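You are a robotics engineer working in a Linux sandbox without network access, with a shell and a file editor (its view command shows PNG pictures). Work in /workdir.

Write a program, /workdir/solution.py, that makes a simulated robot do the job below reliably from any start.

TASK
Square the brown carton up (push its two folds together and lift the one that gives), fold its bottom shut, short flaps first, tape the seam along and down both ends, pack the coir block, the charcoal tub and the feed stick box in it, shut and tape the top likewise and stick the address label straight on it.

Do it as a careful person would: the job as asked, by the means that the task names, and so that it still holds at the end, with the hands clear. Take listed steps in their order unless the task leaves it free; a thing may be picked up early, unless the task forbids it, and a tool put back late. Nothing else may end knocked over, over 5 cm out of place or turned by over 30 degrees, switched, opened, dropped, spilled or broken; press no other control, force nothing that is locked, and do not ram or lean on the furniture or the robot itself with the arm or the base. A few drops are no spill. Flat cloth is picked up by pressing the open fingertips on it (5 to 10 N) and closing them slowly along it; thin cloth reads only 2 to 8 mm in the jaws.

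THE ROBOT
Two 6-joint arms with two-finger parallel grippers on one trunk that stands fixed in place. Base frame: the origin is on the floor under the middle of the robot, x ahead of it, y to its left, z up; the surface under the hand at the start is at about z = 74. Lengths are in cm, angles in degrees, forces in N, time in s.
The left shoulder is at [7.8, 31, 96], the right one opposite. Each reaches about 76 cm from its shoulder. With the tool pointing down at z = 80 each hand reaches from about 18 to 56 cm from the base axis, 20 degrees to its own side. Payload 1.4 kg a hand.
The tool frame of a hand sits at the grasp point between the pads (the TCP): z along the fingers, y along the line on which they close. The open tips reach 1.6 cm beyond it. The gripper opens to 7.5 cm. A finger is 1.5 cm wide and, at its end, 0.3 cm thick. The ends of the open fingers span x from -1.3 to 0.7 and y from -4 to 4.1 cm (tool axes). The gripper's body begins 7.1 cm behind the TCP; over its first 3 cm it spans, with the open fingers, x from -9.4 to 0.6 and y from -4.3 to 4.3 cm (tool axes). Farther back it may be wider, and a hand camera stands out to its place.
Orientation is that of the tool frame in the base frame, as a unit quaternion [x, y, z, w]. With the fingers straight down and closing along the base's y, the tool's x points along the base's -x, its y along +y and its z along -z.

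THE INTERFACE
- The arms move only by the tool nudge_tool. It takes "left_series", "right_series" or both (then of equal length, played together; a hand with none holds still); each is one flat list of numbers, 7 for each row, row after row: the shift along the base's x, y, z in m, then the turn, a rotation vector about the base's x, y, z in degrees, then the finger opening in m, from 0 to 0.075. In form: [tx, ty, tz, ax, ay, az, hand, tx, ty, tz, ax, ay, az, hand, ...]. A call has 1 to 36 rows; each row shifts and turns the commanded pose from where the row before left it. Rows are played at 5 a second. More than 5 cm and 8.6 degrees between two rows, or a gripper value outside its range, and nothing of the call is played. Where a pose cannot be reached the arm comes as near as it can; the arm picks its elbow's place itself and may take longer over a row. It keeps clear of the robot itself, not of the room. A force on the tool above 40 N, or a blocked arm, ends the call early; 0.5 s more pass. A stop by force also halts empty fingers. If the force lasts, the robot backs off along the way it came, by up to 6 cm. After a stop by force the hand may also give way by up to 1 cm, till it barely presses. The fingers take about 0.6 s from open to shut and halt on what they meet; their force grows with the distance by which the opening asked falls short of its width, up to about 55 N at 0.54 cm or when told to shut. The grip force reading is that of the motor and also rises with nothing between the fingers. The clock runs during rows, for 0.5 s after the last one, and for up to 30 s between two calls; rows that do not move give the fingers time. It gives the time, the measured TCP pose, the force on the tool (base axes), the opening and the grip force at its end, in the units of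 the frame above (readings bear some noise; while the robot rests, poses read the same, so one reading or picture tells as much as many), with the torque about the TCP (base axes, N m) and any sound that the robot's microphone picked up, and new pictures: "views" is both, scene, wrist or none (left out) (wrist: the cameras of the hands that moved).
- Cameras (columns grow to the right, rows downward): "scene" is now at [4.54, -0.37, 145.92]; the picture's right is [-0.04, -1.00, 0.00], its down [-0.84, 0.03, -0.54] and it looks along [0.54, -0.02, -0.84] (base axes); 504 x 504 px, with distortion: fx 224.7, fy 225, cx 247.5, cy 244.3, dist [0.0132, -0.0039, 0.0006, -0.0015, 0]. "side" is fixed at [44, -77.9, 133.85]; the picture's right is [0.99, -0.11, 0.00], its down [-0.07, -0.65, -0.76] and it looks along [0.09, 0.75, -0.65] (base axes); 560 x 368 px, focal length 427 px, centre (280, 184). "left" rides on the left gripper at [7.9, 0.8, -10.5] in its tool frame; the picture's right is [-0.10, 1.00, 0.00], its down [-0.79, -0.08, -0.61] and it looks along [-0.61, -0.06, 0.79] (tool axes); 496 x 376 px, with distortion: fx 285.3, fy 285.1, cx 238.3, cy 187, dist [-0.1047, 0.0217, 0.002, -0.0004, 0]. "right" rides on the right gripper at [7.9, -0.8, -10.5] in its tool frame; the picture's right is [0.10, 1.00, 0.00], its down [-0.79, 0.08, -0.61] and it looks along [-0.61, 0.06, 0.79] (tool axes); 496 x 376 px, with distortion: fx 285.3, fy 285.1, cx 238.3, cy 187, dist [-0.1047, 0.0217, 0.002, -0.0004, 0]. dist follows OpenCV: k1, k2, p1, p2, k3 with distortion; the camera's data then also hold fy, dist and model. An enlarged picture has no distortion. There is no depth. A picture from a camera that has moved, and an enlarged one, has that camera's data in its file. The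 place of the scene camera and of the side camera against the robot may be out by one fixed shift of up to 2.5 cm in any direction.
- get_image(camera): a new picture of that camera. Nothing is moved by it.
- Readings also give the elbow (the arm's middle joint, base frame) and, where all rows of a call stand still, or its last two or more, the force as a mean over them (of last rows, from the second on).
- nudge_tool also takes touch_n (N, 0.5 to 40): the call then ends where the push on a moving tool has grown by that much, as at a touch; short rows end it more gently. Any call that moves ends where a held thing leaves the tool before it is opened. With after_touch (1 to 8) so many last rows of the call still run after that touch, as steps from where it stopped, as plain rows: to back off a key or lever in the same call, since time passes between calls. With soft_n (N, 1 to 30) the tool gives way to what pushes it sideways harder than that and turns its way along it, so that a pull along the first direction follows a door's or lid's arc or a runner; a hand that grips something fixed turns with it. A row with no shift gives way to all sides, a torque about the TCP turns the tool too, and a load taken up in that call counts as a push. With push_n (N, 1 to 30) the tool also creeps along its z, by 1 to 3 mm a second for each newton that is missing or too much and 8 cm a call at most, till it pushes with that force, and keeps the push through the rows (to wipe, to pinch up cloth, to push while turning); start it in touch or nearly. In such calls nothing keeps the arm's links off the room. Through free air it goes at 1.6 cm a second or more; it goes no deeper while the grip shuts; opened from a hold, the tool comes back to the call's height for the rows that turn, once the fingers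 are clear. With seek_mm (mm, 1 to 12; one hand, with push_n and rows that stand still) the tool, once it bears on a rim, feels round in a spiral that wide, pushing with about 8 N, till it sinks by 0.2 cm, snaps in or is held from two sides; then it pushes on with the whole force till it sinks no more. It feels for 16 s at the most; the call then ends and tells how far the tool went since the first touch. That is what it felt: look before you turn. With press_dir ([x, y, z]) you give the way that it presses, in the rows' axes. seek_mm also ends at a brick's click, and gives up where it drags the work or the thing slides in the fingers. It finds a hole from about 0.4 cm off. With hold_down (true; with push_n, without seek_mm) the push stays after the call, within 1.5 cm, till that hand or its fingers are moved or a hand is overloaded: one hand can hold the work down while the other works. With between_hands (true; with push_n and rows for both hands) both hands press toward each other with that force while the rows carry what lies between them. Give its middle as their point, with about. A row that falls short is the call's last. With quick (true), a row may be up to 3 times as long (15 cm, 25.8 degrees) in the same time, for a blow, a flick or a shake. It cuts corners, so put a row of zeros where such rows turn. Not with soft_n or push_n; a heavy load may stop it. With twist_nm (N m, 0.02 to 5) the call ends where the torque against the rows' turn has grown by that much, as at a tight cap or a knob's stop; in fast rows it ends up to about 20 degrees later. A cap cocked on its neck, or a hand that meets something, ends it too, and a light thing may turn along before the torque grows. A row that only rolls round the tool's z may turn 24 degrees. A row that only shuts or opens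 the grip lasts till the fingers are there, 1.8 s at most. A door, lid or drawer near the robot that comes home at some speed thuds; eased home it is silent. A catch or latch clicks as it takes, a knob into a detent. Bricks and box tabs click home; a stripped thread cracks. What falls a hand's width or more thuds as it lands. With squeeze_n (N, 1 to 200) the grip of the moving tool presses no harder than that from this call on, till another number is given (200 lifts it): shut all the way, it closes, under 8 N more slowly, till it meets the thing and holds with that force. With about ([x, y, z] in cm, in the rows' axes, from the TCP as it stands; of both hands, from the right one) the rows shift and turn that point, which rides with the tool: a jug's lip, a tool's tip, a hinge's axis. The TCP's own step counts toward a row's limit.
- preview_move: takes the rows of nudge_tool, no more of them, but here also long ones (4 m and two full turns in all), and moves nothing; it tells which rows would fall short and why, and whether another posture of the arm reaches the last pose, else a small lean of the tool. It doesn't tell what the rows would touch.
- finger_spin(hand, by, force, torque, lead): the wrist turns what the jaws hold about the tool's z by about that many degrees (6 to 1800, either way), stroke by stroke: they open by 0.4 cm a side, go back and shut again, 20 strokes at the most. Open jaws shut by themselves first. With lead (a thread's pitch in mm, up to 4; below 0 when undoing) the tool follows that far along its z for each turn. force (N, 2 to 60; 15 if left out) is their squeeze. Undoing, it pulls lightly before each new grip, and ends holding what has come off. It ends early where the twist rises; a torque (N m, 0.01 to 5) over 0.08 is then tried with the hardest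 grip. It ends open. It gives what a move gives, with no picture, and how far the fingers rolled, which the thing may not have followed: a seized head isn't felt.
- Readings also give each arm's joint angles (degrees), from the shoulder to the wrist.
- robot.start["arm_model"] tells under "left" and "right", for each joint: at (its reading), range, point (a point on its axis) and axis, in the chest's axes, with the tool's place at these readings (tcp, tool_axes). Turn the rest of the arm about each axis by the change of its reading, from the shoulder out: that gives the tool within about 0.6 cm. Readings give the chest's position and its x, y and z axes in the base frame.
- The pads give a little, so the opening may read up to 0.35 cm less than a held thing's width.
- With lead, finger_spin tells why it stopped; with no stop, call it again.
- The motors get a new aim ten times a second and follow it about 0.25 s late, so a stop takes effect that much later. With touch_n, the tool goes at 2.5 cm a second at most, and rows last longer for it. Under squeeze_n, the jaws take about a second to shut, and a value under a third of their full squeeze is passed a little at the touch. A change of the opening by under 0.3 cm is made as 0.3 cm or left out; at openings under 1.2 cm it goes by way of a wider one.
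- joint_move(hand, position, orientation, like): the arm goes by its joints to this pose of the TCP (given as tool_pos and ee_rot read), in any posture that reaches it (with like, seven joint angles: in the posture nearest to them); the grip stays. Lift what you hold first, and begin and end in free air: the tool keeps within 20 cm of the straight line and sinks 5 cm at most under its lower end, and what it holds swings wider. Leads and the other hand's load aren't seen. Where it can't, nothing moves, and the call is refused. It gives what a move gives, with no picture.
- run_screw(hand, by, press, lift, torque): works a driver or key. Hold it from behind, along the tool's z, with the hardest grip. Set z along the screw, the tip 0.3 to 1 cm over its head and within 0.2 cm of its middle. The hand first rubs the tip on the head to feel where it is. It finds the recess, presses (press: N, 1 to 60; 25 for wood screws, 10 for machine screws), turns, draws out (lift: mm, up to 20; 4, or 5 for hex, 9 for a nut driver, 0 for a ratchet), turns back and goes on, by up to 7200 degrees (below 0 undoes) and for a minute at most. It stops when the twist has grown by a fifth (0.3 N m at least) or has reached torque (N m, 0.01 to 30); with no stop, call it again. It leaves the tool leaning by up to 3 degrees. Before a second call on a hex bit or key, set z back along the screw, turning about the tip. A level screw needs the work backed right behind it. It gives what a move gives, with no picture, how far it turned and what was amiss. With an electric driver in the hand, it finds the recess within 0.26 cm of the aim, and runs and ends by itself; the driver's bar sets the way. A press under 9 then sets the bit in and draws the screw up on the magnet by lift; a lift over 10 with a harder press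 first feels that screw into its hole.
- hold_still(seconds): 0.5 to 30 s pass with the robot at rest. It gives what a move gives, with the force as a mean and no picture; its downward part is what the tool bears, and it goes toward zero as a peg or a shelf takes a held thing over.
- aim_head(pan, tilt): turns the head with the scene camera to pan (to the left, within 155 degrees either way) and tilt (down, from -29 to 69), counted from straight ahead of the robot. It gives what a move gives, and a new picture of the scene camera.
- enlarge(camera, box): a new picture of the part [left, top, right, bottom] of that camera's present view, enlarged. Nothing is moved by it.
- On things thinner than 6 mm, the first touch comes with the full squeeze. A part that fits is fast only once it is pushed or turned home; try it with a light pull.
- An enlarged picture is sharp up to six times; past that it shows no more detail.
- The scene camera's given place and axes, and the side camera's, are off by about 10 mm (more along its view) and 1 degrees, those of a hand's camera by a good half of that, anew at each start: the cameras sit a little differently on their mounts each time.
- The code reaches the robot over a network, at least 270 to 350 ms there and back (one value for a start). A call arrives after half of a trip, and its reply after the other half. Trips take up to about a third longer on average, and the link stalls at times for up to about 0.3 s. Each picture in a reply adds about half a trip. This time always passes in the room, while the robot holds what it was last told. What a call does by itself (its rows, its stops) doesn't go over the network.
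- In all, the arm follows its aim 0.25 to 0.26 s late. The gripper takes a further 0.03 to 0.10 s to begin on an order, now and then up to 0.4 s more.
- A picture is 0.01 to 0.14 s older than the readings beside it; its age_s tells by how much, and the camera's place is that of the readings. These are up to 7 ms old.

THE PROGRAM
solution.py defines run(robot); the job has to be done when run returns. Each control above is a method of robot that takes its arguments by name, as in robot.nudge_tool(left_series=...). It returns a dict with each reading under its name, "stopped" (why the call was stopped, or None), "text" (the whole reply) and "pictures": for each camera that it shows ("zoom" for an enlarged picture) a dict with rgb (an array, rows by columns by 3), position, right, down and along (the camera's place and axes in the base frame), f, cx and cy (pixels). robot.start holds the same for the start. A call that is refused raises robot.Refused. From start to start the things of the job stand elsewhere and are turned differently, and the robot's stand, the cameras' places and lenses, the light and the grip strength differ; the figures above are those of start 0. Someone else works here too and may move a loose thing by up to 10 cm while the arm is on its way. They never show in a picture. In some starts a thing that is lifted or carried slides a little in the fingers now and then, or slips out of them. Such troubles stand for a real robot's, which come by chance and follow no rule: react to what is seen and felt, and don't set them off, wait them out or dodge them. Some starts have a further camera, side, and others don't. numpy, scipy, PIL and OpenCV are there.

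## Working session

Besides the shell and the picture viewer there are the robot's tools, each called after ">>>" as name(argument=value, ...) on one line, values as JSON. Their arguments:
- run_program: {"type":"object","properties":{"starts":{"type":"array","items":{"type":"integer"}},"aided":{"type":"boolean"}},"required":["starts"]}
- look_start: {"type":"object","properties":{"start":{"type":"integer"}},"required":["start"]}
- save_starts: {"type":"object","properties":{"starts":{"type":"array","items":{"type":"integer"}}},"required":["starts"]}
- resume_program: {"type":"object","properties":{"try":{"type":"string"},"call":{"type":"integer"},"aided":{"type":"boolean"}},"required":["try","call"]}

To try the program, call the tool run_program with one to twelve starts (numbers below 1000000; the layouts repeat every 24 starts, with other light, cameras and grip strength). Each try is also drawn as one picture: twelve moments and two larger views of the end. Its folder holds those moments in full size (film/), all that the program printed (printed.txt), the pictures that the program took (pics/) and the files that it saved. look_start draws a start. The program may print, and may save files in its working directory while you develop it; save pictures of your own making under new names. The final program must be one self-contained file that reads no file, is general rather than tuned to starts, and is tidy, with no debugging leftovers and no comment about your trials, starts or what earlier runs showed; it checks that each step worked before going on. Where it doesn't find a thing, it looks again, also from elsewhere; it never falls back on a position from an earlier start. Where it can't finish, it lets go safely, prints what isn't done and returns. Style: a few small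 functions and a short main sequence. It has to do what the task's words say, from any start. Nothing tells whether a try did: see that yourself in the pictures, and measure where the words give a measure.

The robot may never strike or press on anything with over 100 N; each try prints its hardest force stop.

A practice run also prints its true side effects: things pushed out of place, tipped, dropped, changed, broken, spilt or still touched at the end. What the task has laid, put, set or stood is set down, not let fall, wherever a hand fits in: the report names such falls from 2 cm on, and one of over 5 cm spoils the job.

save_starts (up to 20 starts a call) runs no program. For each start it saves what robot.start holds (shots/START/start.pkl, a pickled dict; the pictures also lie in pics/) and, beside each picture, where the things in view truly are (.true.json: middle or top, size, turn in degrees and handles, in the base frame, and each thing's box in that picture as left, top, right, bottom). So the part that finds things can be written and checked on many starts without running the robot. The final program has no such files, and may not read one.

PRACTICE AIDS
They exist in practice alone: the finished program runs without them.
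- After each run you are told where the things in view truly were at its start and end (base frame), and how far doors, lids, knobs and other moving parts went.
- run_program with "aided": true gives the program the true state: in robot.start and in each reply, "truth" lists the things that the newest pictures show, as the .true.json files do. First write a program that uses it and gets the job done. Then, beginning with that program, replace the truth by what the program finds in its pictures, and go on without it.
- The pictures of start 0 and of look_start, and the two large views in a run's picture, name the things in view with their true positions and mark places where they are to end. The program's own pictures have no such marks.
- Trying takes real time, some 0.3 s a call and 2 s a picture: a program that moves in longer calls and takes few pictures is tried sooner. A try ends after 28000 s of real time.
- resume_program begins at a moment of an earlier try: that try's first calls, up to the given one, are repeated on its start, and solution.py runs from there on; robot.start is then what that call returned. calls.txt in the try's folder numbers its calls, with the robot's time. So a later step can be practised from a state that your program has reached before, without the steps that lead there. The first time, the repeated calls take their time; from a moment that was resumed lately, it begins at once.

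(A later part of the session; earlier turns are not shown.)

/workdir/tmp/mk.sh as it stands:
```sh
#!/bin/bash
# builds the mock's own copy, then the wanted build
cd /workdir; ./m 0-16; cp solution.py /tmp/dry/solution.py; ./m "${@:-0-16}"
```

```bash
cd /workdir && tmp/mk.sh 0-16 && cp -r src old/src_088
```

```text
(no output)
```

>>> run_program(starts=[67,68,69,70,71,72,73,74,75,76,77,78], aided=true)

```text
start 67: the program ran to its end; ended at 1949 s after 595 calls; force stops 0; side effects: none; picture: runs/088_start67/film.png
truly, at the start (base frame, cm): brown carton middle [42.1, -14.2, 74.2], turned -82.0 degrees; coir block middle [32.2, 3.7, 75.8], turned 1.0 degrees; brown carton inside top [37.7, -14.9, 81.8], turned -82.0 degrees; charcoal tub middle [33.3, 14.2, 76.8], turned 145.0 degrees; feed stick box middle [47.4, 9.9, 75.5], turned 81.0 degrees; address label middle [57.1, 3.8, 81.5], turned -99.0 degrees; brown carton left bottom flap middle [33.2, -12.0, 74.8], turned to 0.0 degrees (shut 90.0, open 0.0); brown carton front bottom flap middle [33.3, -15.5, 74.2], turned to 0.0 degrees (shut 90.0, open 0.0); brown carton left wall middle [41.6, -10.7, 74.8], turned to 2.0 degrees (shut 90.0, open 0.0); brown carton back bottom flap middle [35.5, -30.3, 75.1], turned to 0.0 degrees (shut 90.0, open 0.0); brown carton back wall middle [44.3, -29.1, 75.1], turned to 178.0 degrees (shut 90.0, open 0.0); brown carton left top flap middle [50.0, -9.5, 74.8], turned to 0.0 degrees (shut 90.0, open 0.0); brown carton front top flap middle [50.9, -12.9, 74.2], turned to 0.0 degrees (shut 90.0, open 0.0); brown carton back top flap middle [53.0, -27.8, 75.1], turned to 0.0 degrees (shut 90.0, open 0.0); label feeder middle [59.7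, 3.4, 77.7], turned -99.0 degrees; green tape gun middle [45.5, -51.7, 76.9], turned 1.0 degrees
truly, at the end (base frame, cm): brown carton middle [50.1, -20.8, 79.2], turned -59.0 degrees; coir block middle [48.2, -23.5, 76.5], turned -60.0 degrees; brown carton inside top [43.6, -24.7, 74.8], turned -59.0 degrees; charcoal tub middle [41.7, -24.5, 77.1], turned -93.0 degrees; feed stick box middle [45.7, -31.1, 76.2], turned -61.0 degrees; address label middle [46.3, -22.4, 84.5], turned -149.0 degrees; green tape gun middle [45.0, -52.1, 76.9], turned 1.0 degrees; brown carton back wall middle [36.9, -28.7, 79.2], turned to 90.2 degrees (shut 90.0, open 0.0); brown carton back top flap middle [40.2, -26.7, 84.3], turned to 90.2 degrees (shut 90.0, open 0.0); brown carton right top flap middle [47.3, -31.1, 83.9], turned to 90.0 degrees (shut 90.0, open 0.0); brown carton right wall middle [49.3, -34.4, 79.2], turned to 89.8 degrees (shut 90.0, open 0.0); brown carton back bottom flap middle [40.2, -26.7, 74.2], turned to 90.0 degrees (shut 90.0, open 0.0)
truly, parts that move: brown carton left bottom flap turns from 90 (shut) to 0 (open) degrees: 0 at the start, 0 to 148.5 on the way, 89.7 at the end; brown carton front bottom flap turns from 90 (shut) to 0 (open) degrees: 0 at the start, -3 to 90.4 on the way, 90 at the end; brown carton left wall turns from 90 (shut) to 0 (open) degrees: 2 at the start, 2 to 135 on the way, 89.8 at the end; brown carton back bottom flap turns from 90 (shut) to 0 (open) degrees: 0 at the start, -18.5 to 90.3 on the way, 90 at the end; brown carton back wall turns from 90 (shut) to 0 (open) degrees: 178 at the start, 45 to 178 on the way, 90.2 at the end; brown carton left top flap turns from 90 (shut) to 0 (open) degrees: 0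 at the start, 0 to 148.5 on the way, 90 at the end; brown carton front top flap turns from 90 (shut) to 0 (open) degrees: 0 at the start, -0.6 to 90.3 on the way, 90.3 at the end; brown carton back top flap turns from 90 (shut) to 0 (open) degrees: 0 at the start, -2.5 to 90.3 on the way, 90.2 at the end
step 16 ok troubles 1 real 3963

start 68: the program ran to its end; ended at 2066 s after 645 calls; force stops 0; side effects: none; picture: runs/088_start68/film.png
truly, at the start (base frame, cm): brown carton middle [45.2, -15.0, 74.2], turned -74.0 degrees; coir block middle [43.3, 3.8, 75.8], turned -6.0 degrees; brown carton inside top [40.9, -16.2, 81.8], turned -74.0 degrees; charcoal tub middle [42.6, 12.6, 76.8], turned -132.0 degrees; feed stick box middle [53.7, 10.2, 75.5], turned -98.0 degrees; address label middle [63.4, 8.7, 81.5], turned -89.0 degrees; brown carton left bottom flap middle [36.1, -13.9, 74.8], turned to 0.0 degrees (shut 90.0, open 0.0); brown carton front bottom flap middle [36.6, -17.3, 74.2], turned to 0.0 degrees (shut 90.0, open 0.0); brown carton back bottom flap middle [40.7, -31.8, 75.1], turned to 0.0 degrees (shut 90.0, open 0.0); brown carton left wall middle [44.3, -11.6, 74.8], turned to 2.0 degrees (shut 90.0, open 0.0); brown carton right bottom flap middle [42.0, -35.1, 74.4], turned to -0.0 degrees (shut 90.0, open 0.0); brown carton back wall middle [49.2, -29.4, 75.1], turned to 178.0 degrees (shut 90.0, open 0.0); brown carton left top flap middle [52.4, -9.3, 74.8], turned to 0.0 degrees (shut 90.0, open 0.0); brown carton right wall middle [50.2, -32.8, 74.4], turned to 2.0 degrees (shut 90.0, open 0.0); brown carton front top flap middle [53.8, -12.6, 74.2], turned to 0.0 degrees (shut 90.0, open 0.0);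 label feeder middle [66.0, 8.8, 77.7], turned -89.0 degrees
truly, at the end (base frame, cm): brown carton middle [55.4, -17.1, 79.2], turned -56.0 degrees; coir block middle [53.7, -19.7, 76.5], turned -55.0 degrees; brown carton inside top [49.0, -21.4, 74.8], turned -56.0 degrees; charcoal tub middle [47.9, -21.7, 77.1], turned 2.0 degrees; feed stick box middle [51.7, -27.5, 76.2], turned -58.0 degrees; address label middle [52.5, -18.8, 84.5], turned -145.0 degrees; brown carton back wall middle [42.7, -25.7, 79.2], turned to 90.1 degrees (shut 90.0, open 0.0); brown carton back top flap middle [45.8, -23.6, 84.3], turned to 90.2 degrees (shut 90.0, open 0.0); green tape gun middle [55.6, -48.4, 76.9], turned 2.0 degrees
truly, parts that move: brown carton left bottom flap turns from 90 (shut) to 0 (open) degrees: 0 at the start, 0 to 147.5 on the way, 89.7 at the end; brown carton front bottom flap turns from 90 (shut) to 0 (open) degrees: 0 at the start, -2.1 to 90.4 on the way, 90 at the end; brown carton back bottom flap turns from 90 (shut) to 0 (open) degrees: 0 at the start, -17.7 to 90.4 on the way, 90 at the end; brown carton left wall turns from 90 (shut) to 0 (open) degrees: 2 at the start, 2 to 135 on the way, 89.9 at the end; brown carton right bottom flap turns from 90 (shut) to 0 (open) degrees: -0 at the start, -0 to 149.8 on the way, 89.7 at the end; brown carton back wall turns from 90 (shut) to 0 (open) degrees: 178 at the start, 45 to 178 on the way, 90.1 at the end; brown carton left top flap turns from 90 (shut) to 0 (open) degrees: 0 at the start, 0 to 148.8 on the way, 90.3 at the end; brown carton right wall turns from 90 (shut) to 0 (open) degrees: 2 at the start, 2 to 135 on the way, 89.9 at the end
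step 16 ok troubles 1 real 4106

start 69: the program ran to its end; ended at 564 s after 209 calls; force stops 1, the hardest at 40 N; side effects: none; picture: runs/088_start69/film.png
truly, at the start (base frame, cm): brown carton middle [53.0, -24.5, 74.2], turned -90.0 degrees; coir block middle [44.0, -7.0, 75.8], turned -2.0 degrees; brown carton inside top [48.5, -24.5, 81.8], turned -90.0 degrees; charcoal tub middle [38.4, 4.4, 76.8], turned -84.0 degrees; feed stick box middle [56.0, -6.4, 75.5], turned 76.0 degrees; address label middle [64.5, -3.0, 81.5], turned -90.0 degrees; brown carton front bottom flap middle [44.1, -24.5, 74.2], turned to 0.0 degrees (shut 90.0, open 0.0); brown carton left bottom flap middle [44.5, -21.0, 74.8], turned to 0.0 degrees (shut 90.0, open 0.0); brown carton back bottom flap middle [44.1, -39.5, 75.1], turned to 0.0 degrees (shut 90.0, open 0.0); brown carton right bottom flap middle [44.5, -43.0, 74.4], turned to -0.0 degrees (shut 90.0, open 0.0); brown carton left wall middle [53.0, -21.0, 74.8], turned to 2.0 degrees (shut 90.0, open 0.0); brown carton back wall middle [53.0, -39.5, 75.1], turned to 178.0 degrees (shut 90.0, open 0.0); brown carton right wall middle [53.0, -43.0, 74.4], turned to 2.0 degrees (shut 90.0, open 0.0); brown carton left top flap middle [61.5, -21.0, 74.8], turned to 0.0 degrees (shut 90.0, open 0.0); brown carton front top flap middle [61.9, -24.5, 74.2], turned to 0.0 degrees (shut 90.0, open 0.0); brown carton back top flap middle [61.9, -39.5, 75.1], turned to 0.0 degrees (shut 90.0, open 0.0)
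truly, at the end (base frame, cm): brown carton middle [51.7, -23.9, 74.2], turned -92.0 degrees; coir block middle [44.0, -7.0, 75.8], turned -2.0 degrees; brown carton inside top [47.3, -23.8, 81.9], turned -92.0 degrees; charcoal tub middle [38.4, 4.4, 76.8], turned -84.0 degrees; feed stick box middle [56.0, -6.0, 75.5], turned 77.0 degrees; address label middle [64.5, -3.0, 81.5], turned -90.0 degrees; green tape gun middle [40.1, -63.1, 76.9], turned 35.0 degrees; brown carton back bottom flap middle [42.5, -36.6, 82.1], turned to -0.5 degrees (shut 90.0, open 0.0); brown carton right bottom flap middle [42.7, -41.2, 78.0], turned to 0.8 degrees (shut 90.0, open 0.0); brown carton right wall middle [51.2, -41.5, 77.9], turned to 29.9 degrees (shut 90.0, open 0.0); brown carton back wall middle [51.3, -36.9, 82.0], turned to 150.1 degrees (shut 90.0, open 0.0)
truly, parts that move: brown carton front bottom flap turns from 90 (shut) to 0 (open) degrees: 0 at the start, 0 to 0.6 on the way, -0 at the end; brown carton left bottom flap turns from 90 (shut) to 0 (open) degrees: 0 at the start, -0.2 to 0.6 on the way, -0 at the end; brown carton back bottom flap turns from 90 (shut) to 0 (open) degrees: 0 at the start, -0.6 to 0 on the way, -0.5 at the end; brown carton right bottom flap turns from 90 (shut) to 0 (open) degrees: -0 at the start, -0 to 0.9 on the way, 0.8 at the end; brown carton left wall turns from 90 (shut) to 0 (open) degrees: 2 at the start, 2 to 85.2 on the way, 29.9 at the end; brown carton back wall turns from 90 (shut) to 0 (open) degrees: 178 at the start, 94.8 to 178 on the way, 150.1 at the end; brown carton right wall turns from 90 (shut) to 0 (open) degrees: 2 at the start, 2 to 85.2 on the way, 29.9 at the end; brown carton left top flap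 turns from 90 (shut) to 0 (open) degrees: 0 at the start, -0.7 to 0 on the way, -0 at the end
step 2 FAILED Failed('gave up') troubles 6 real 998

start 70: the program ran to its end; ended at 1913 s after 576 calls; force stops 0; side effects: none; picture: runs/088_start70/film.png
truly, at the start (base frame, cm): brown carton middle [40.2, -21.0, 74.2], turned -83.0 degrees; coir block middle [35.2, -0.3, 75.8], turned 81.0 degrees; brown carton inside top [35.8, -21.5, 81.8], turned -83.0 degrees; charcoal tub middle [37.1, 10.2, 76.8], turned -89.0 degrees; feed stick box middle [46.3, -1.5, 75.5], turned 116.0 degrees; address label middle [60.4, -0.5, 81.5], turned -102.0 degrees; brown carton left bottom flap middle [31.4, -18.4, 74.8], turned to 0.0 degrees (shut 90.0, open 0.0); brown carton front bottom flap middle [31.4, -22.0, 74.2], turned to 0.0 degrees (shut 90.0, open 0.0); brown carton left wall middle [39.8, -17.5, 74.8], turned to 2.0 degrees (shut 90.0, open 0.0); brown carton back bottom flap middle [33.1, -36.9, 75.1], turned to 0.0 degrees (shut 90.0, open 0.0); brown carton back wall middle [41.9, -35.8, 75.1], turned to 178.0 degrees (shut 90.0, open 0.0); brown carton left top flap middle [48.2, -16.5, 74.8], turned to 0.0 degrees (shut 90.0, open 0.0); brown carton front top flap middle [49.0, -19.9, 74.2], turned to 0.0 degrees (shut 90.0, open 0.0); brown carton back top flap middle [50.7, -34.8, 75.1], turned to 0.0 degrees (shut 90.0, open 0.0); label feeder middle [62.9, -1.1, 77.7], turned -102.0 degrees; green tape gun middle [50.2, -55.0, 76.9], turned 15.0 degrees
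truly, at the end (base frame, cm): brown carton middle [49.9, -20.9, 79.2], turned -58.0 degrees; coir block middle [48.0, -23.2, 76.5], turned -59.0 degrees; brown carton inside top [43.4, -24.9, 74.8], turned -58.0 degrees; charcoal tub middle [41.7, -24.8, 77.1], turned -100.0 degrees; feed stick box middle [45.6, -31.3, 76.2], turned -59.0 degrees; address label middle [46.3, -22.8, 84.5], turned -147.0 degrees; brown carton back wall middle [36.9, -29.0, 79.2], turned to 90.3 degrees (shut 90.0, open 0.0); brown carton back top flap middle [40.1, -27.0, 84.3], turned to 90.2 degrees (shut 90.0, open 0.0); green tape gun middle [50.2, -55.0, 76.9], turned 29.0 degrees; brown carton right top flap middle [47.3, -31.2, 83.9], turned to 90.0 degrees (shut 90.0, open 0.0); brown carton right wall middle [49.3, -34.5, 79.2], turned to 89.7 degrees (shut 90.0, open 0.0); brown carton back bottom flap middle [40.1, -27.0, 74.2], turned to 90.0 degrees (shut 90.0, open 0.0); brown carton left top flap middle [39.6, -18.7, 83.9], turned to 90.5 degrees (shut 90.0, open 0.0)
truly, parts that move: brown carton left bottom flap turns from 90 (shut) to 0 (open) degrees: 0 at the start, -0.6 to 148.4 on the way, 89.7 at the end; brown carton front bottom flap turns from 90 (shut) to 0 (open) degrees: 0 at the start, -2.3 to 90.3 on the way, 90 at the end; brown carton left wall turns from 90 (shut) to 0 (open) degrees: 2 at the start, 2 to 135 on the way, 89.7 at the end; brown carton back bottom flap turns from 90 (shut) to 0 (open) degrees: 0 at the start, -17.9 to 90.4 on the way, 90 at the end; brown carton back wall turns from 90 (shut) to 0 (open) degrees: 178 at the start, 45 to 178 on the way, 90.3 at the end; brown carton left top flap turns from 90 (shut) to 0 (open)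 degrees: 0 at the start, 0 to 149.4 on the way, 90.5 at the end; brown carton front top flap turns from 90 (shut) to 0 (open) degrees: 0 at the start, -2.5 to 90.3 on the way, 90.3 at the end; brown carton back top flap turns from 90 (shut) to 0 (open) degrees: 0 at the start, -2.1 to 90.4 on the way, 90.2 at the end
step 16 ok troubles 0 real 3839

start 71: the program ran to its end; ended at 2178 s after 648 calls; force stops 0; side effects: none; picture: runs/088_start71/film.png
truly, at the start (base frame, cm): brown carton middle [53.1, -24.0, 74.2], turned -86.0 degrees; coir block middle [48.5, -7.2, 75.8], turned 0.0 degrees; brown carton inside top [48.6, -24.4, 81.8], turned -86.0 degrees; charcoal tub middle [40.3, 1.4, 76.8], turned -80.0 degrees; feed stick box middle [53.8, 1.9, 75.5], turned -166.0 degrees; address label middle [66.6, -2.1, 81.5], turned -86.0 degrees; brown carton left bottom flap middle [44.3, -21.2, 74.8], turned to 0.0 degrees (shut 90.0, open 0.0); brown carton front bottom flap middle [44.2, -24.7, 74.2], turned to 0.0 degrees (shut 90.0, open 0.0); brown carton left wall middle [52.8, -20.5, 74.8], turned to 2.0 degrees (shut 90.0, open 0.0); brown carton back bottom flap middle [45.4, -39.7, 75.1], turned to 0.0 degrees (shut 90.0, open 0.0); brown carton back wall middle [54.2, -39.0, 75.1], turned to 178.0 degrees (shut 90.0, open 0.0); brown carton left top flap middle [61.3, -19.9, 74.8], turned to 0.0 degrees (shut 90.0, open 0.0); brown carton front top flap middle [61.9, -23.3, 74.2], turned to 0.0 degrees (shut 90.0, open 0.0); brown carton back top flap middle [63.1, -38.3, 75.1], turned to 0.0 degrees (shut 90.0, open 0.0)
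truly, at the end (base frame, cm): brown carton middle [54.3, -20.3, 79.2], turned -59.0 degrees; coir block middle [52.9, -23.4, 76.4], turned -59.0 degrees; brown carton inside top [47.7, -24.2, 74.8], turned -59.0 degrees; charcoal tub middle [46.6, -24.3, 77.1], turned -79.0 degrees; feed stick box middle [50.0, -30.8, 76.2], turned -59.0 degrees; address label middle [50.1, -22.7, 84.5], turned -151.0 degrees; brown carton back wall middle [41.3, -28.5, 79.2], turned to 91.3 degrees (shut 90.0, open 0.0); brown carton back top flap middle [44.6, -26.5, 84.3], turned to 90.2 degrees (shut 90.0, open 0.0); brown carton right top flap middle [51.6, -30.7, 83.9], turned to 90.0 degrees (shut 90.0, open 0.0); brown carton right wall middle [53.6, -34.0, 79.2], turned to 88.7 degrees (shut 90.0, open 0.0)
truly, parts that move: brown carton left bottom flap turns from 90 (shut) to 0 (open) degrees: 0 at the start, -0.5 to 144.8 on the way, 89.7 at the end; brown carton front bottom flap turns from 90 (shut) to 0 (open) degrees: 0 at the start, -1.6 to 90.3 on the way, 90 at the end; brown carton left wall turns from 90 (shut) to 0 (open) degrees: 2 at the start, 2 to 135 on the way, 88.7 at the end; brown carton back bottom flap turns from 90 (shut) to 0 (open) degrees: 0 at the start, -18 to 90.3 on the way, 90 at the end; brown carton back wall turns from 90 (shut) to 0 (open) degrees: 178 at the start, 45 to 178 on the way, 91.3 at the end; brown carton left top flap turns from 90 (shut) to 0 (open) degrees: 0 at the start, -0.1 to 147.7 on the way, 90 at the end; brown carton front top flap turns from 90 (shut) to 0 (open) degrees: 0 at the start, -1.2 to 90.3 on the way, 90.3 at the end; brown carton back top flap turns from 90 (shut) to 0 (open) degrees: 0 at the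 start, -3.4 to 90.3 on the way, 90.2 at the end
step 16 ok troubles 0 real 4266

start 72: the program ran to its end; ended at 1318 s after 413 calls; force stops 0; side effects: none; picture: runs/088_start72/film.png
truly, at the start (base frame, cm): brown carton middle [45.2, -13.7, 74.2], turned -93.0 degrees; coir block middle [48.6, 3.6, 75.8], turned 7.0 degrees; brown carton inside top [40.8, -13.5, 81.8], turned -93.0 degrees; charcoal tub middle [68.4, -2.0, 76.8], turned -6.0 degrees; feed stick box middle [50.8, 15.9, 75.5], turned -97.0 degrees; address label middle [62.9, 12.0, 81.5], turned -83.0 degrees; brown carton front bottom flap middle [36.3, -13.2, 74.2], turned to 0.0 degrees (shut 90.0, open 0.0); brown carton back bottom flap middle [35.5, -28.2, 75.1], turned to 0.0 degrees (shut 90.0, open 0.0); brown carton left bottom flap middle [36.9, -9.7, 74.8], turned to 0.0 degrees (shut 90.0, open 0.0); brown carton back wall middle [44.4, -28.7, 75.1], turned to 178.0 degrees (shut 90.0, open 0.0); brown carton left wall middle [45.4, -10.2, 74.8], turned to 2.0 degrees (shut 90.0, open 0.0); brown carton right wall middle [44.1, -32.2, 74.4], turned to 2.0 degrees (shut 90.0, open 0.0); brown carton front top flap middle [54.1, -14.2, 74.2], turned to 0.0 degrees (shut 90.0, open 0.0); brown carton left top flap middle [53.9, -10.7, 74.8], turned to 0.0 degrees (shut 90.0, open 0.0); brown carton back top flap middle [53.2, -29.2, 75.1], turned to 0.0 degrees (shut 90.0, open 0.0); green tape gun middle [46.9, -49.0, 76.9], turned 5.0 degrees
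truly, at the end (base frame, cm): brown carton middle [50.2, -18.9, 79.2], turned -65.0 degrees; coir block middle [48.3, -21.2, 76.5], turned 115.0 degrees; brown carton inside top [43.3, -22.1, 74.8], turned -65.0 degrees; charcoal tub middle [68.4, -2.0, 76.8], turned -6.0 degrees; feed stick box middle [44.8, -28.5, 76.2], turned -65.0 degrees; address label middle [62.9, 12.0, 81.5], turned -83.0 degrees; label feeder middle [65.5, 12.3, 77.7], turned -83.0 degrees; brown carton front top flap middle [50.2, -18.9, 88.1], turned to 0.6 degrees (shut 90.0, open 0.0); carton leaflet middle [91.6, -9.9, 87.3], turned -72.0 degrees; brown carton front bottom flap middle [46.8, -20.5, 74.2], turned to 90.2 degrees (shut 90.0, open 0.0); brown carton left top flap middle [38.6, -12.3, 87.7], turned to 0.0 degrees (shut 90.0, open 0.0); brown carton left wall middle [38.6, -12.3, 79.2], turned to 87.4 degrees (shut 90.0, open 0.0); brown carton left bottom flap middle [40.4, -15.7, 74.6], turned to 89.9 degrees (shut 90.0, open 0.0); brown carton right top flap middle [48.2, -32.6, 87.7], turned to -1.4 degrees (shut 90.0, open 0.0); brown carton right wall middle [48.2, -32.5, 79.2], turned to 87.4 degrees (shut 90.0, open 0.0); brown carton back bottom flap middle [40.1, -24.4, 74.2], turned to 90.2 degrees (shut 90.0, open 0.0)
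truly, parts that move: brown carton front bottom flap turns from 90 (shut) to 0 (open) degrees: 0 at the start, -2.7 to 90.3 on the way, 90.2 at the end; brown carton back bottom flap turns from 90 (shut) to 0 (open) degrees: 0 at the start, -17.6 to 90.3 on the way, 90.2 at the end; brown carton left bottom flap turns from 90 (shut) to 0 (open) degrees: 0 at the start, 0 to 147.3 on the way, 89.9 at the end; brown carton back wall turns from 90 (shut) to 0 (open) degrees: 178 at the start, 45 to 178 on the way, 92.6 at the end; brown carton left wall turns from 90 (shut) to 0 (open) degrees: 2 at the start, 2 to 135 on the way, 87.4 at the end; brown carton right wall turns from 90 (shut) to 0 (open) degrees: 2 at the start, 2 to 135 on the way, 87.4 at the end; brown carton front top flap turns from 90 (shut) to 0 (open) degrees: 0 at the start, -0.4 to 3.2 on the way, 0.6 at the end; brown carton left top flap turns from 90 (shut) to 0 (open) degrees: 0 at the start, 0 to 0 on the way, 0 at the end
step 10 FAILED Failed('gave up') troubles 6 real 2493

start 73: the program ran to its end; ended at 1948 s after 592 calls; force stops 0; side effects: none; picture: runs/088_start73/film.png
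truly, at the start (base frame, cm): coir block middle [34.0, 3.0, 75.8], turned -2.0 degrees; brown carton inside top [38.5, -14.5, 81.8], turned -90.0 degrees; charcoal tub middle [35.0, 15.2, 76.8], turned -20.0 degrees; feed stick box middle [45.6, 13.3, 75.5], turned 180.0 degrees; address label middle [54.5, 7.0, 81.5], turned -90.0 degrees; brown carton left bottom flap middle [34.5, -11.0, 74.8], turned to 0.0 degrees (shut 90.0, open 0.0); brown carton front bottom flap middle [34.1, -14.5, 74.2], turned to 0.0 degrees (shut 90.0, open 0.0); brown carton left wall middle [43.0, -11.0, 74.8], turned to 2.0 degrees (shut 90.0, open 0.0); brown carton back bottom flap middle [34.1, -29.5, 75.1], turned to 0.0 degrees (shut 90.0, open 0.0); brown carton right bottom flap middle [34.5, -33.0, 74.4], turned to -0.0 degrees (shut 90.0, open 0.0); brown carton back wall middle [43.0, -29.5, 75.1], turned to 178.0 degrees (shut 90.0, open 0.0); brown carton left top flap middle [51.5, -11.0, 74.8], turned to 0.0 degrees (shut 90.0, open 0.0); brown carton right wall middle [43.0, -33.0, 74.4], turned to 2.0 degrees (shut 90.0, open 0.0); brown carton front top flap middle [51.9, -14.5, 74.2], turned to 0.0 degrees (shut 90.0, open 0.0); brown carton back top flap middle [51.9, -29.5, 75.1], turned to 0.0 degrees (shut 90.0, open 0.0); brown carton right top flap middle [51.5, -33.0, 74.4], turned to -0.0 degrees (shut 90.0, open 0.0)
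truly, at the end (base frame, cm): brown carton middle [49.5, -19.1, 79.2], turned -56.0 degrees; coir block middle [47.8, -21.6, 76.5], turned -55.0 degrees; brown carton inside top [43.2, -23.3, 74.8], turned -56.0 degrees; feed stick box middle [45.3, -28.9, 76.2], turned 120.0 degrees; address label middle [45.4, -21.1, 84.5], turned -146.0 degrees; green tape gun middle [44.2, -50.5, 76.9], turned 4.0 degrees; brown carton back wall middle [36.8, -27.6, 79.2], turned to 90.2 degrees (shut 90.0, open 0.0); brown carton back top flap middle [40.0, -25.5, 84.3], turned to 90.2 degrees (shut 90.0, open 0.0); brown carton right top flap middle [47.3, -29.5, 83.9], turned to 90.0 degrees (shut 90.0, open 0.0); brown carton right wall middle [49.4, -32.6, 79.2], turned to 89.8 degrees (shut 90.0, open 0.0)
truly, parts that move: brown carton left bottom flap turns from 90 (shut) to 0 (open) degrees: 0 at the start, 0 to 145.5 on the way, 89.7 at the end; brown carton front bottom flap turns from 90 (shut) to 0 (open) degrees: 0 at the start, -9.1 to 90.3 on the way, 90 at the end; brown carton left wall turns from 90 (shut) to 0 (open) degrees: 2 at the start, 2 to 135 on the way, 89.8 at the end; brown carton back bottom flap turns from 90 (shut) to 0 (open) degrees: 0 at the start, -17.7 to 90.3 on the way, 90 at the end; brown carton right bottom flap turns from 90 (shut) to 0 (open) degrees: -0 at the start, -1.6 to 147 on the way, 89.7 at the end; brown carton back wall turns from 90 (shut) to 0 (open) degrees: 178 at the start, 45 to 178 on the way, 90.2 at the end; brown carton left top flap turns from 90 (shut) to 0 (open) degrees: 0 at the start, 0 to 147.3 on the way, 90 at the end; brown carton right wall turns from 90 (shut) to 0 (open) degrees: 2 at the start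, 2 to 135 on the way, 89.8 at the end
step 16 ok troubles 0 real 3951

start 74: the program ran to its end; ended at 1906 s after 610 calls; force stops 0; side effects: none; picture: runs/088_start74/film.png
truly, at the start (base frame, cm): brown carton middle [37.1, -8.8, 74.2], turned -92.0 degrees; coir block middle [41.0, 13.5, 75.8], turned -56.0 degrees; brown carton inside top [32.6, -8.7, 81.8], turned -92.0 degrees; charcoal tub middle [29.3, 18.8, 76.8], turned 56.0 degrees; feed stick box middle [41.8, 24.5, 75.5], turned 168.0 degrees; address label middle [57.8, 14.6, 81.5], turned -83.0 degrees; brown carton front bottom flap middle [28.2, -8.5, 74.2], turned to 0.0 degrees (shut 90.0, open 0.0); brown carton left bottom flap middle [28.8, -5.0, 74.8], turned to 0.0 degrees (shut 90.0, open 0.0); brown carton left wall middle [37.2, -5.3, 74.8], turned to 2.0 degrees (shut 90.0, open 0.0); brown carton back bottom flap middle [27.6, -23.4, 75.1], turned to 0.0 degrees (shut 90.0, open 0.0); brown carton back wall middle [36.5, -23.8, 75.1], turned to 178.0 degrees (shut 90.0, open 0.0); brown carton left top flap middle [45.7, -5.7, 74.8], turned to 0.0 degrees (shut 90.0, open 0.0); brown carton front top flap middle [46.0, -9.2, 74.2], turned to 0.0 degrees (shut 90.0, open 0.0); brown carton back top flap middle [45.3, -24.2, 75.1], turned to 0.0 degrees (shut 90.0, open 0.0); label feeder middle [60.4, 14.9, 77.7], turned -83.0 degrees; green tape gun middle [46.0, -42.6, 76.9], turned 12.0 degrees
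truly, at the end (base frame, cm): brown carton middle [49.9, -15.9, 79.2], turned -59.0 degrees; coir block middle [47.7, -17.7, 76.5], turned -60.0 degrees; brown carton inside top [43.3, -19.8, 74.8], turned -59.0 degrees; charcoal tub middle [42.0, -20.0, 77.1], turned 154.0 degrees; feed stick box middle [45.0, -26.5, 76.2], turned -61.0 degrees; address label middle [46.0, -18.3, 84.5], turned -149.0 degrees; green tape gun middle [45.4, -43.0, 76.9], turned 11.0 degrees; brown carton back wall middle [37.0, -24.2, 79.2], turned to 92.5 degrees (shut 90.0, open 0.0); brown carton back top flap middle [40.3, -22.3, 84.3], turned to 90.2 degrees (shut 90.0, open 0.0)
truly, parts that move: brown carton front bottom flap turns from 90 (shut) to 0 (open) degrees: 0 at the start, -3.9 to 90.3 on the way, 90 at the end; brown carton left bottom flap turns from 90 (shut) to 0 (open) degrees: 0 at the start, 0 to 148 on the way, 89.7 at the end; brown carton left wall turns from 90 (shut) to 0 (open) degrees: 2 at the start, 2 to 135 on the way, 87.4 at the end; brown carton back bottom flap turns from 90 (shut) to 0 (open) degrees: 0 at the start, -17.2 to 90.3 on the way, 90 at the end; brown carton back wall turns from 90 (shut) to 0 (open) degrees: 178 at the start, 45 to 178 on the way, 92.5 at the end; brown carton left top flap turns from 90 (shut) to 0 (open) degrees: 0 at the start, 0 to 151.2 on the way, 91.7 at the end; brown carton front top flap turns from 90 (shut) to 0 (open) degrees: 0 at the start, -0.5 to 90.4 on the way, 90.3 at the end; brown carton back top flap turns from 90 (shut) to 0 (open) degrees: 0 at the start, -2 to 90.3 on the way, 90.2 at the end
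step 16 ok troubles 0 real 3868

start 75: the program ran to its end; ended at 2071 s after 641 calls; force stops 0; side effects: none; picture: runs/088_start75/film.png
truly, at the start (base frame, cm): brown carton middle [46.3, -4.6, 74.2], turned -86.0 degrees; coir block middle [38.5, 15.3, 75.8], turned -4.0 degrees; brown carton inside top [41.8, -4.9, 81.8], turned -86.0 degrees; charcoal tub middle [47.3, 23.6, 76.8], turned 163.0 degrees; feed stick box middle [48.1, 13.1, 75.5], turned 86.0 degrees; address label middle [57.6, 18.4, 81.5], turned -99.0 degrees; brown carton front bottom flap middle [37.4, -5.2, 74.2], turned to 0.0 degrees (shut 90.0, open 0.0); brown carton left bottom flap middle [37.6, -1.6, 74.8], turned to 0.0 degrees (shut 90.0, open 0.0); brown carton back bottom flap middle [38.3, -20.1, 75.1], turned to 0.0 degrees (shut 90.0, open 0.0); label feeder middle [60.1, 18.0, 77.7], turned -99.0 degrees; brown carton left wall middle [46.1, -1.1, 74.8], turned to 2.0 degrees (shut 90.0, open 0.0); brown carton right bottom flap middle [38.9, -23.6, 74.4], turned to -0.0 degrees (shut 90.0, open 0.0); brown carton back wall middle [47.2, -19.6, 75.1], turned to 178.0 degrees (shut 90.0, open 0.0); brown carton left top flap middle [54.5, -0.6, 74.8], turned to 0.0 degrees (shut 90.0, open 0.0); brown carton right wall middle [47.4, -23.1, 74.4], turned to 2.0 degrees (shut 90.0, open 0.0); brown carton front top flap middle [55.2, -4.1, 74.2], turned to 0.0 degrees (shut 90.0, open 0.0)
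truly, at the end (base frame, cm): brown carton middle [50.1, -16.2, 79.2], turned -61.0 degrees; coir block middle [48.2, -18.4, 76.5], turned -61.0 degrees; brown carton inside top [43.4, -20.0, 74.8], turned -61.0 degrees; charcoal tub middle [42.5, -19.9, 77.1], turned 130.0 degrees; feed stick box middle [45.6, -26.7, 76.2], turned 119.0 degrees; address label middle [46.3, -18.0, 84.5], turned -151.0 degrees; brown carton back wall middle [37.0, -24.3, 79.2], turned to 92.5 degrees (shut 90.0, open 0.0); brown carton back top flap middle [40.4, -22.4, 84.3], turned to 90.2 degrees (shut 90.0, open 0.0); brown carton right top flap middle [47.1, -26.7, 83.9], turned to 90.0 degrees (shut 90.0, open 0.0); brown carton right wall middle [49.1, -30.0, 79.2], turned to 87.5 degrees (shut 90.0, open 0.0)
truly, parts that move: brown carton front bottom flap turns from 90 (shut) to 0 (open) degrees: 0 at the start, -13.8 to 90.4 on the way, 90 at the end; brown carton left bottom flap turns from 90 (shut) to 0 (open) degrees: 0 at the start, 0 to 148.8 on the way, 89.7 at the end; brown carton back bottom flap turns from 90 (shut) to 0 (open) degrees: 0 at the start, -17.6 to 90.3 on the way, 90 at the end; brown carton left wall turns from 90 (shut) to 0 (open) degrees: 2 at the start, 2 to 135 on the way, 87.5 at the end; brown carton right bottom flap turns from 90 (shut) to 0 (open) degrees: -0 at the start, -1.2 to 150.2 on the way, 89.7 at the end; brown carton back wall turns from 90 (shut) to 0 (open) degrees: 178 at the start, 45 to 178 on the way, 92.5 at the end; brown carton left top flap turns from 90 (shut) to 0 (open) degrees: 0 at the start, 0 to 151.2 on the way, 91.6 at the end; brown carton right wall turns from 90 (shut) to 0 (open) degrees: 2 at the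 start, 2 to 135 on the way, 87.5 at the end
step 16 ok troubles 0 real 4107

start 76: the program ran to its end; ended at 1877 s after 576 calls; force stops 0; side effects: none; picture: runs/088_start76/film.png
truly, at the start (base frame, cm): brown carton middle [45.5, -17.8, 74.2], turned -92.0 degrees; coir block middle [42.1, -0.2, 75.8], turned -4.0 degrees; brown carton inside top [41.0, -17.6, 81.8], turned -92.0 degrees; charcoal tub middle [29.0, 8.7, 76.8], turned -108.0 degrees; feed stick box middle [37.6, 9.6, 75.5], turned 100.0 degrees; address label middle [55.8, 4.0, 81.5], turned -116.0 degrees; brown carton back bottom flap middle [36.1, -32.5, 75.1], turned to 0.0 degrees (shut 90.0, open 0.0); brown carton front bottom flap middle [36.6, -17.5, 74.2], turned to 0.0 degrees (shut 90.0, open 0.0); brown carton left bottom flap middle [37.1, -14.0, 74.8], turned to 0.0 degrees (shut 90.0, open 0.0); brown carton right bottom flap middle [36.4, -36.0, 74.4], turned to -0.0 degrees (shut 90.0, open 0.0); brown carton back wall middle [45.0, -32.8, 75.1], turned to 178.0 degrees (shut 90.0, open 0.0); brown carton left wall middle [45.6, -14.3, 74.8], turned to 2.0 degrees (shut 90.0, open 0.0); brown carton right wall middle [44.9, -36.3, 74.4], turned to 2.0 degrees (shut 90.0, open 0.0); label feeder middle [58.1, 2.9, 77.7], turned -116.0 degrees; brown carton back top flap middle [53.9, -33.0, 75.1], turned to 0.0 degrees (shut 90.0, open 0.0); brown carton front top flap middle [54.3, -18.0, 74.2], turned to 0.0 degrees (shut 90.0, open 0.0)
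truly, at the end (base frame, cm): brown carton middle [50.7, -20.2, 79.2], turned -62.0 degrees; coir block middle [48.8, -23.1, 76.4], turned -65.0 degrees; brown carton inside top [43.9, -23.8, 74.8], turned -62.0 degrees; charcoal tub middle [42.6, -24.1, 77.1], turned -126.0 degrees; feed stick box middle [45.5, -30.5, 76.2], turned -62.0 degrees; address label middle [46.3, -21.9, 84.5], turned -151.0 degrees; green tape gun middle [44.3, -53.7, 76.9], turned -16.0 degrees; brown carton back wall middle [37.4, -28.0, 79.2], turned to 92.6 degrees (shut 90.0, open 0.0); brown carton back top flap middle [40.8, -26.2, 84.3], turned to 90.2 degrees (shut 90.0, open 0.0); brown carton right top flap middle [47.4, -30.7, 83.9], turned to 90.0 degrees (shut 90.0, open 0.0); brown carton right wall middle [49.3, -34.0, 79.2], turned to 87.4 degrees (shut 90.0, open 0.0); brown carton back bottom flap middle [40.8, -26.2, 74.2], turned to 90.0 degrees (shut 90.0, open 0.0); brown carton right bottom flap middle [47.4, -30.7, 74.5], turned to 89.7 degrees (shut 90.0, open 0.0); brown carton front top flap middle [47.3, -22.0, 84.3], turned to 90.3 degrees (shut 90.0, open 0.0); brown carton left top flap middle [40.7, -17.5, 83.9], turned to 90.0 degrees (shut 90.0, open 0.0)
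truly, parts that move: brown carton back bottom flap turns from 90 (shut) to 0 (open) degrees: 0 at the start, -18.2 to 90.3 on the way, 90 at the end; brown carton front bottom flap turns from 90 (shut) to 0 (open) degrees: 0 at the start, -2.9 to 90.3 on the way, 90 at the end; brown carton left bottom flap turns from 90 (shut) to 0 (open) degrees: 0 at the start, 0 to 148.3 on the way, 89.7 at the end; brown carton right bottom flap turns from 90 (shut) to 0 (open) degrees: -0 at the start, -2.4 to 151 on the way, 89.7 at the end; brown carton back wall turns from 90 (shut) to 0 (open) degrees: 178 at the start, 45 to 178 on the way, 92.6 at the end; brown carton left wall turns from 90 (shut) to 0 (open) degrees: 2 at the start, 2 to 135 on the way, 87.4 at the end; brown carton right wall turns from 90 (shut) to 0 (open) degrees: 2 at the start, 2 to 135 on the way, 87.4 at the end; brown carton back top flap turns from 90 (shut) to 0 (open) degrees: 0 at the start, -1.9 to 90.3 on the way, 90.2 at the end
step 16 ok troubles 0 real 3806

start 77: the program ran to its end; ended at 1897 s after 597 calls; force stops 0; side effects: none; picture: runs/088_start77/film.png
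truly, at the start (base frame, cm): brown carton middle [37.6, -7.4, 74.2], turned -67.0 degrees; coir block middle [28.6, 10.7, 75.8], turned 1.0 degrees; brown carton inside top [33.5, -9.2, 81.8], turned -67.0 degrees; charcoal tub middle [39.5, 10.3, 76.8], turned 107.0 degrees; feed stick box middle [33.9, 21.9, 75.5], turned -14.0 degrees; address label middle [52.9, 14.2, 81.5], turned -91.0 degrees; brown carton left bottom flap middle [28.5, -7.6, 74.8], turned to 0.0 degrees (shut 90.0, open 0.0); brown carton front bottom flap middle [29.5, -10.9, 74.2], turned to 0.0 degrees (shut 90.0, open 0.0); brown carton left wall middle [36.2, -4.2, 74.8], turned to 2.0 degrees (shut 90.0, open 0.0); brown carton left top flap middle [44.0, -0.8, 74.8], turned to 0.0 degrees (shut 90.0, open 0.0); brown carton back bottom flap middle [35.4, -24.7, 75.1], turned to 0.0 degrees (shut 90.0, open 0.0); label feeder middle [55.5, 14.2, 77.7], turned -91.0 degrees; brown carton front top flap middle [45.8, -3.9, 74.2], turned to 0.0 degrees (shut 90.0, open 0.0); brown carton back wall middle [43.6, -21.2, 75.1], turned to 178.0 degrees (shut 90.0, open 0.0); brown carton right bottom flap middle [37.2, -27.8, 74.4], turned to -0.0 degrees (shut 90.0, open 0.0); brown carton right wall middle [45.0, -24.4, 74.4], turned to 2.0 degrees (shut 90.0, open 0.0)
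truly, at the end (base frame, cm): brown carton middle [50.1, -16.3, 79.2], turned -60.0 degrees; coir block middle [47.9, -18.1, 76.5], turned -60.0 degrees; brown carton inside top [43.4, -20.1, 74.8], turned -60.0 degrees; charcoal tub middle [42.2, -20.0, 77.1], turned -116.0 degrees; feed stick box middle [45.6, -26.8, 76.2], turned 120.0 degrees; address label middle [46.6, -17.8, 84.5], turned -149.0 degrees; green tape gun middle [39.4, -41.8, 76.9], turned -9.0 degrees; brown carton back wall middle [37.1, -24.5, 79.2], turned to 92.6 degrees (shut 90.0, open 0.0); brown carton back top flap middle [40.4, -22.6, 84.3], turned to 90.2 degrees (shut 90.0, open 0.0); brown carton right top flap middle [47.1, -26.9, 83.9], turned to 90.0 degrees (shut 90.0, open 0.0); brown carton right wall middle [49.2, -30.1, 79.2], turned to 87.4 degrees (shut 90.0, open 0.0)
truly, parts that move: brown carton left bottom flap turns from 90 (shut) to 0 (open) degrees: 0 at the start, -0.4 to 147.6 on the way, 89.7 at the end; brown carton front bottom flap turns from 90 (shut) to 0 (open) degrees: 0 at the start, -5 to 90.4 on the way, 90 at the end; brown carton left wall turns from 90 (shut) to 0 (open) degrees: 2 at the start, 2 to 135 on the way, 87.4 at the end; brown carton left top flap turns from 90 (shut) to 0 (open) degrees: 0 at the start, 0 to 149.6 on the way, 90.7 at the end; brown carton back bottom flap turns from 90 (shut) to 0 (open) degrees: 0 at the start, -19.1 to 90.3 on the way, 90 at the end; brown carton front top flap turns from 90 (shut) to 0 (open) degrees: 0 at the start, -0.6 to 90.3 on the way, 90.3 at the end; brown carton back wall turns from 90 (shut) to 0 (open) degrees: 178 at the start, 45 to 178 on the way, 92.6 at the end; brown carton right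 bottom flap turns from 90 (shut) to 0 (open) degrees: -0 at the start, -1.6 to 150.4 on the way, 89.7 at the end
step 16 ok troubles 0 real 3881

start 78: the program ran to its end; ended at 1945 s after 607 calls; force stops 0; side effects: none; picture: runs/088_start78/film.png
truly, at the start (base frame, cm): brown carton middle [43.0, -13.5, 74.2], turned -87.0 degrees; coir block middle [29.7, 1.2, 75.8], turned 12.0 degrees; brown carton inside top [38.5, -13.7, 81.8], turned -87.0 degrees; charcoal tub middle [24.5, 14.3, 76.8], turned 129.0 degrees; feed stick box middle [34.6, 10.6, 75.5], turned 19.0 degrees; address label middle [51.5, 8.1, 81.5], turned -104.0 degrees; brown carton left bottom flap middle [34.4, -10.4, 74.8], turned to 0.0 degrees (shut 90.0, open 0.0); brown carton front bottom flap middle [34.1, -13.9, 74.2], turned to 0.0 degrees (shut 90.0, open 0.0); brown carton left wall middle [42.8, -10.0, 74.8], turned to 2.0 degrees (shut 90.0, open 0.0); brown carton back bottom flap middle [34.8, -28.9, 75.1], turned to 0.0 degrees (shut 90.0, open 0.0); brown carton back wall middle [43.7, -28.5, 75.1], turned to 178.0 degrees (shut 90.0, open 0.0); brown carton right bottom flap middle [35.3, -32.4, 74.4], turned to -0.0 degrees (shut 90.0, open 0.0); brown carton left top flap middle [51.3, -9.7, 74.8], turned to 0.0 degrees (shut 90.0, open 0.0); brown carton front top flap middle [51.9, -13.1, 74.2], turned to 0.0 degrees (shut 90.0, open 0.0); brown carton right wall middle [43.8, -32.0, 74.4], turned to 2.0 degrees (shut 90.0, open 0.0); label feeder middle [54.0, 7.5, 77.7], turned -104.0 degrees
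truly, at the end (base frame, cm): brown carton middle [49.9, -15.8, 79.2], turned -60.0 degrees; coir block middle [47.7, -17.8, 76.5], turned -62.0 degrees; brown carton inside top [43.2, -19.6, 74.8], turned -60.0 degrees; charcoal tub middle [41.8, -19.7, 77.1], turned 113.0 degrees; feed stick box middle [44.9, -26.0, 76.2], turned -61.0 degrees; address label middle [46.3, -17.3, 84.5], turned -149.0 degrees; green tape gun middle [38.2, -51.7, 76.9], turned 6.0 degrees; brown carton back wall middle [36.9, -24.0, 79.2], turned to 92.5 degrees (shut 90.0, open 0.0)
truly, parts that move: brown carton left bottom flap turns from 90 (shut) to 0 (open) degrees: 0 at the start, 0 to 147.8 on the way, 89.7 at the end; brown carton front bottom flap turns from 90 (shut) to 0 (open) degrees: 0 at the start, -2.1 to 90.3 on the way, 90 at the end; brown carton left wall turns from 90 (shut) to 0 (open) degrees: 2 at the start, 2 to 135 on the way, 87.5 at the end; brown carton back bottom flap turns from 90 (shut) to 0 (open) degrees: 0 at the start, -18.8 to 90.3 on the way, 90 at the end; brown carton back wall turns from 90 (shut) to 0 (open) degrees: 178 at the start, 45 to 178 on the way, 92.5 at the end; brown carton right bottom flap turns from 90 (shut) to 0 (open) degrees: -0 at the start, -0.4 to 148.9 on the way, 89.7 at the end; brown carton left top flap turns from 90 (shut) to 0 (open) degrees: 0 at the start, 0 to 148.4 on the way, 90 at the end; brown carton front top flap turns from 90 (shut) to 0 (open) degrees: 0 at the start, -0.7 to 90.3 on the way, 90.3 at the end
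step 16 ok troubles 1 real 3992
```

```bash
cd /workdir; grep -H "Trouble\|tape seen\|strip\|JAM" runs/088*/log.txt | sed 's/runs.088_start//; s/.log.txt//; s/np.//g' | cut -c1-170
```

```text
67:Trouble: a move was stopped in row 1 (right hand): the held thing left the tool.
67:    strip  . [-0.9] . r r . . . . . r . [+0.4] r [+0.2] rrr [-0.1] r [+0.2] r [+0.0] rr . . r . . . r r | S .
67:    tape seen (True_, True_)
67:    strip  . [-0.6] . r . r . . . r . . [-0.1] r [+0.1] rr [+0.0] r [+0.0] rr [-0.2] rr . r . . . r . | S .
67:    tape seen (True_, True_)
68:    strip  . [-0.4] . r r . r . . r . [+0.1s-0.3] r [-0.0] rr [+0.2] r [+0.3s-0.4] r [+0.3] rrr . . r . . . r r | S .
68:    tape seen (True_, True_)
68:Trouble: the hand missed the coir block.
68:    strip  . [-0.6] . r r . r . . r . [-0.2] r [+0.3] rr [+0.4] r [-0.1] rr [+0.2] rr . r . . . r r | SrS .
68:    tape seen (True_, True_)
69:Trouble: the carton did not stay square.
69:Trouble: a move was stopped in row 4 (left hand): the force on the tool passed its limit at 40 N (the readings are from after the stop).
69:Trouble: found no way to square the carton.
69:Trouble: found no way to square the carton.
69:Trouble: found no way to square the carton.
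69:Trouble: found no way to square the carton.
70:    strip  . [-0.4] . r r . . r . r . . [+0.1] r [-0.1] rr [-0.1] r [+0.0] rr [+0.2] rr . r . . . . r . | S .
70:    tape seen (True_, True_)
70:    strip  . [-0.4] . r r . . r . . . r [-0.1] rr [+0.0] rr [-0.1] r [+0.1] rr [-0.2] rr . r . . . r r | S .
70:    tape seen (True_, True_)
71:    strip  . [+0.3] . r r . . r . r . [-0.2] rr [+0.0] rr [+0.1] r [+0.3s-0.3] r [+0.5] rrr . r . . . . r . | rS .
71:    tape seen (True_, True_)
71:    strip  . [-0.1] . r r . . . . r . [-0.2] r [+0.2] rr [+0.1] r [+0.0] rr [+0.2] rr . r . . . r r | SrSrS .
71:    tape seen (True_, False_)
72:    strip  . [-0.4] . r r . . . . r . . [+0.1] r [-0.2] rr [-0.2] r [+0.1] rr [+0.3] rr . r . . . r r | S .
72:    tape seen (True_, True_)
72:Trouble: the charcoal tub was not under the hand.
72:Trouble: the charcoal tub was not under the hand.
72:Trouble: the charcoal tub was not under the hand.
72:Trouble: the charcoal tub was not under the hand.
72:Trouble: the charcoal tub was not under the hand.
72:Trouble: the charcoal tub was not under the hand.
73:    JAM [array([-2., 11., 18.]), array([  4., -12.,  29.])]
73:    strip  . [-0.8] . r . . . r . r . . [+0.1] rr [-0.1] rr [-0.1] r [+0.4] r [+0.2] rrr . . r . . . r r | S .
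73:    tape seen (True_, True_)
73:    strip  . [-0.9] . r r . . r . r . . [+0.2] r [-0.2] r [+0.2] r [-0.1] rr [-0.0] rr . r . . . r r | S .
73:    tape seen (True_, True_)
74:    strip  . [-0.2] . r r . . . r . . [-0.2] r [-0.0] rr [?] r [+0.2] rr [+0.7] rr . r . . . r r | S .
74:    tape seen (True_, True_)
74:    strip  . [-0.0] . r r . r . . r . [-0.3] r [+0.1] rr [+0.2] r [-0.0] rr [+0.4] rr r . . . . r r | S .
74:    tape seen (True_, True_)
75:    JAM [array([-3., 15., 21.]), array([  1., -13.,  20.])]
75:    strip  . [?] . r r . . r . . . r [+0.8] r [-0.1] rr [-0.1] r [-0.1] rr [+0.3] rr . . r . . . r r | S .
75:    tape seen (True_, True_)
75:    strip  . [-0.2] . r r . . r . r . . [-0.1] rr [-0.2] rr [+0.1] r [-0.2] rr [+0.3] rr . r . . . . r r | S .
75:    tape seen (True_, True_)
76:    strip  . [-0.5] . r . . . . . r . . [-0.1] r [-0.1] rr [-0.1] r [+0.1] rr [+0.3] r . . r . . . r r | S .
76:    tape seen (True_, True_)
76:    strip  . [-0.6] . r r . . r . r . . [+0.1] r [+0.0] rr [-0.1] r [+0.2] r [+0.1] rrr . r . . . . r r | S .
76:    tape seen (True_, True_)
77:    strip  . [-0.4] . r r . . . r r . . [+0.1] r [-0.2] rr [+0.0] r [+0.1] rr [+0.4] rr . r . . . r r | S .
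77:    tape seen (True_, True_)
77:    strip  . [-0.5] . r r . . . r r . . [-0.1] r [-0.1] rr [+0.1] r [+0.0] rr [+0.2] rr . r . . . r r | S .
77:    tape seen (True_, True_)
78:    strip  . [-0.7] . r r . . . . . . r [-0.0] r [-0.2] rr [+0.0] r [+0.1] rr [+0.3] rr . r . . . . r . | rS .
78:    tape seen (True_, True_)
78:Trouble: the charcoal tub was not under the hand.
78:    strip  . [-0.2] . r . . r . . r . . [-0.4] r [+0.0] rr [+0.3] r [+0.1] r [+0.1] rrr . . r . . . r r | S .
78:    tape seen (True_, True_)
```

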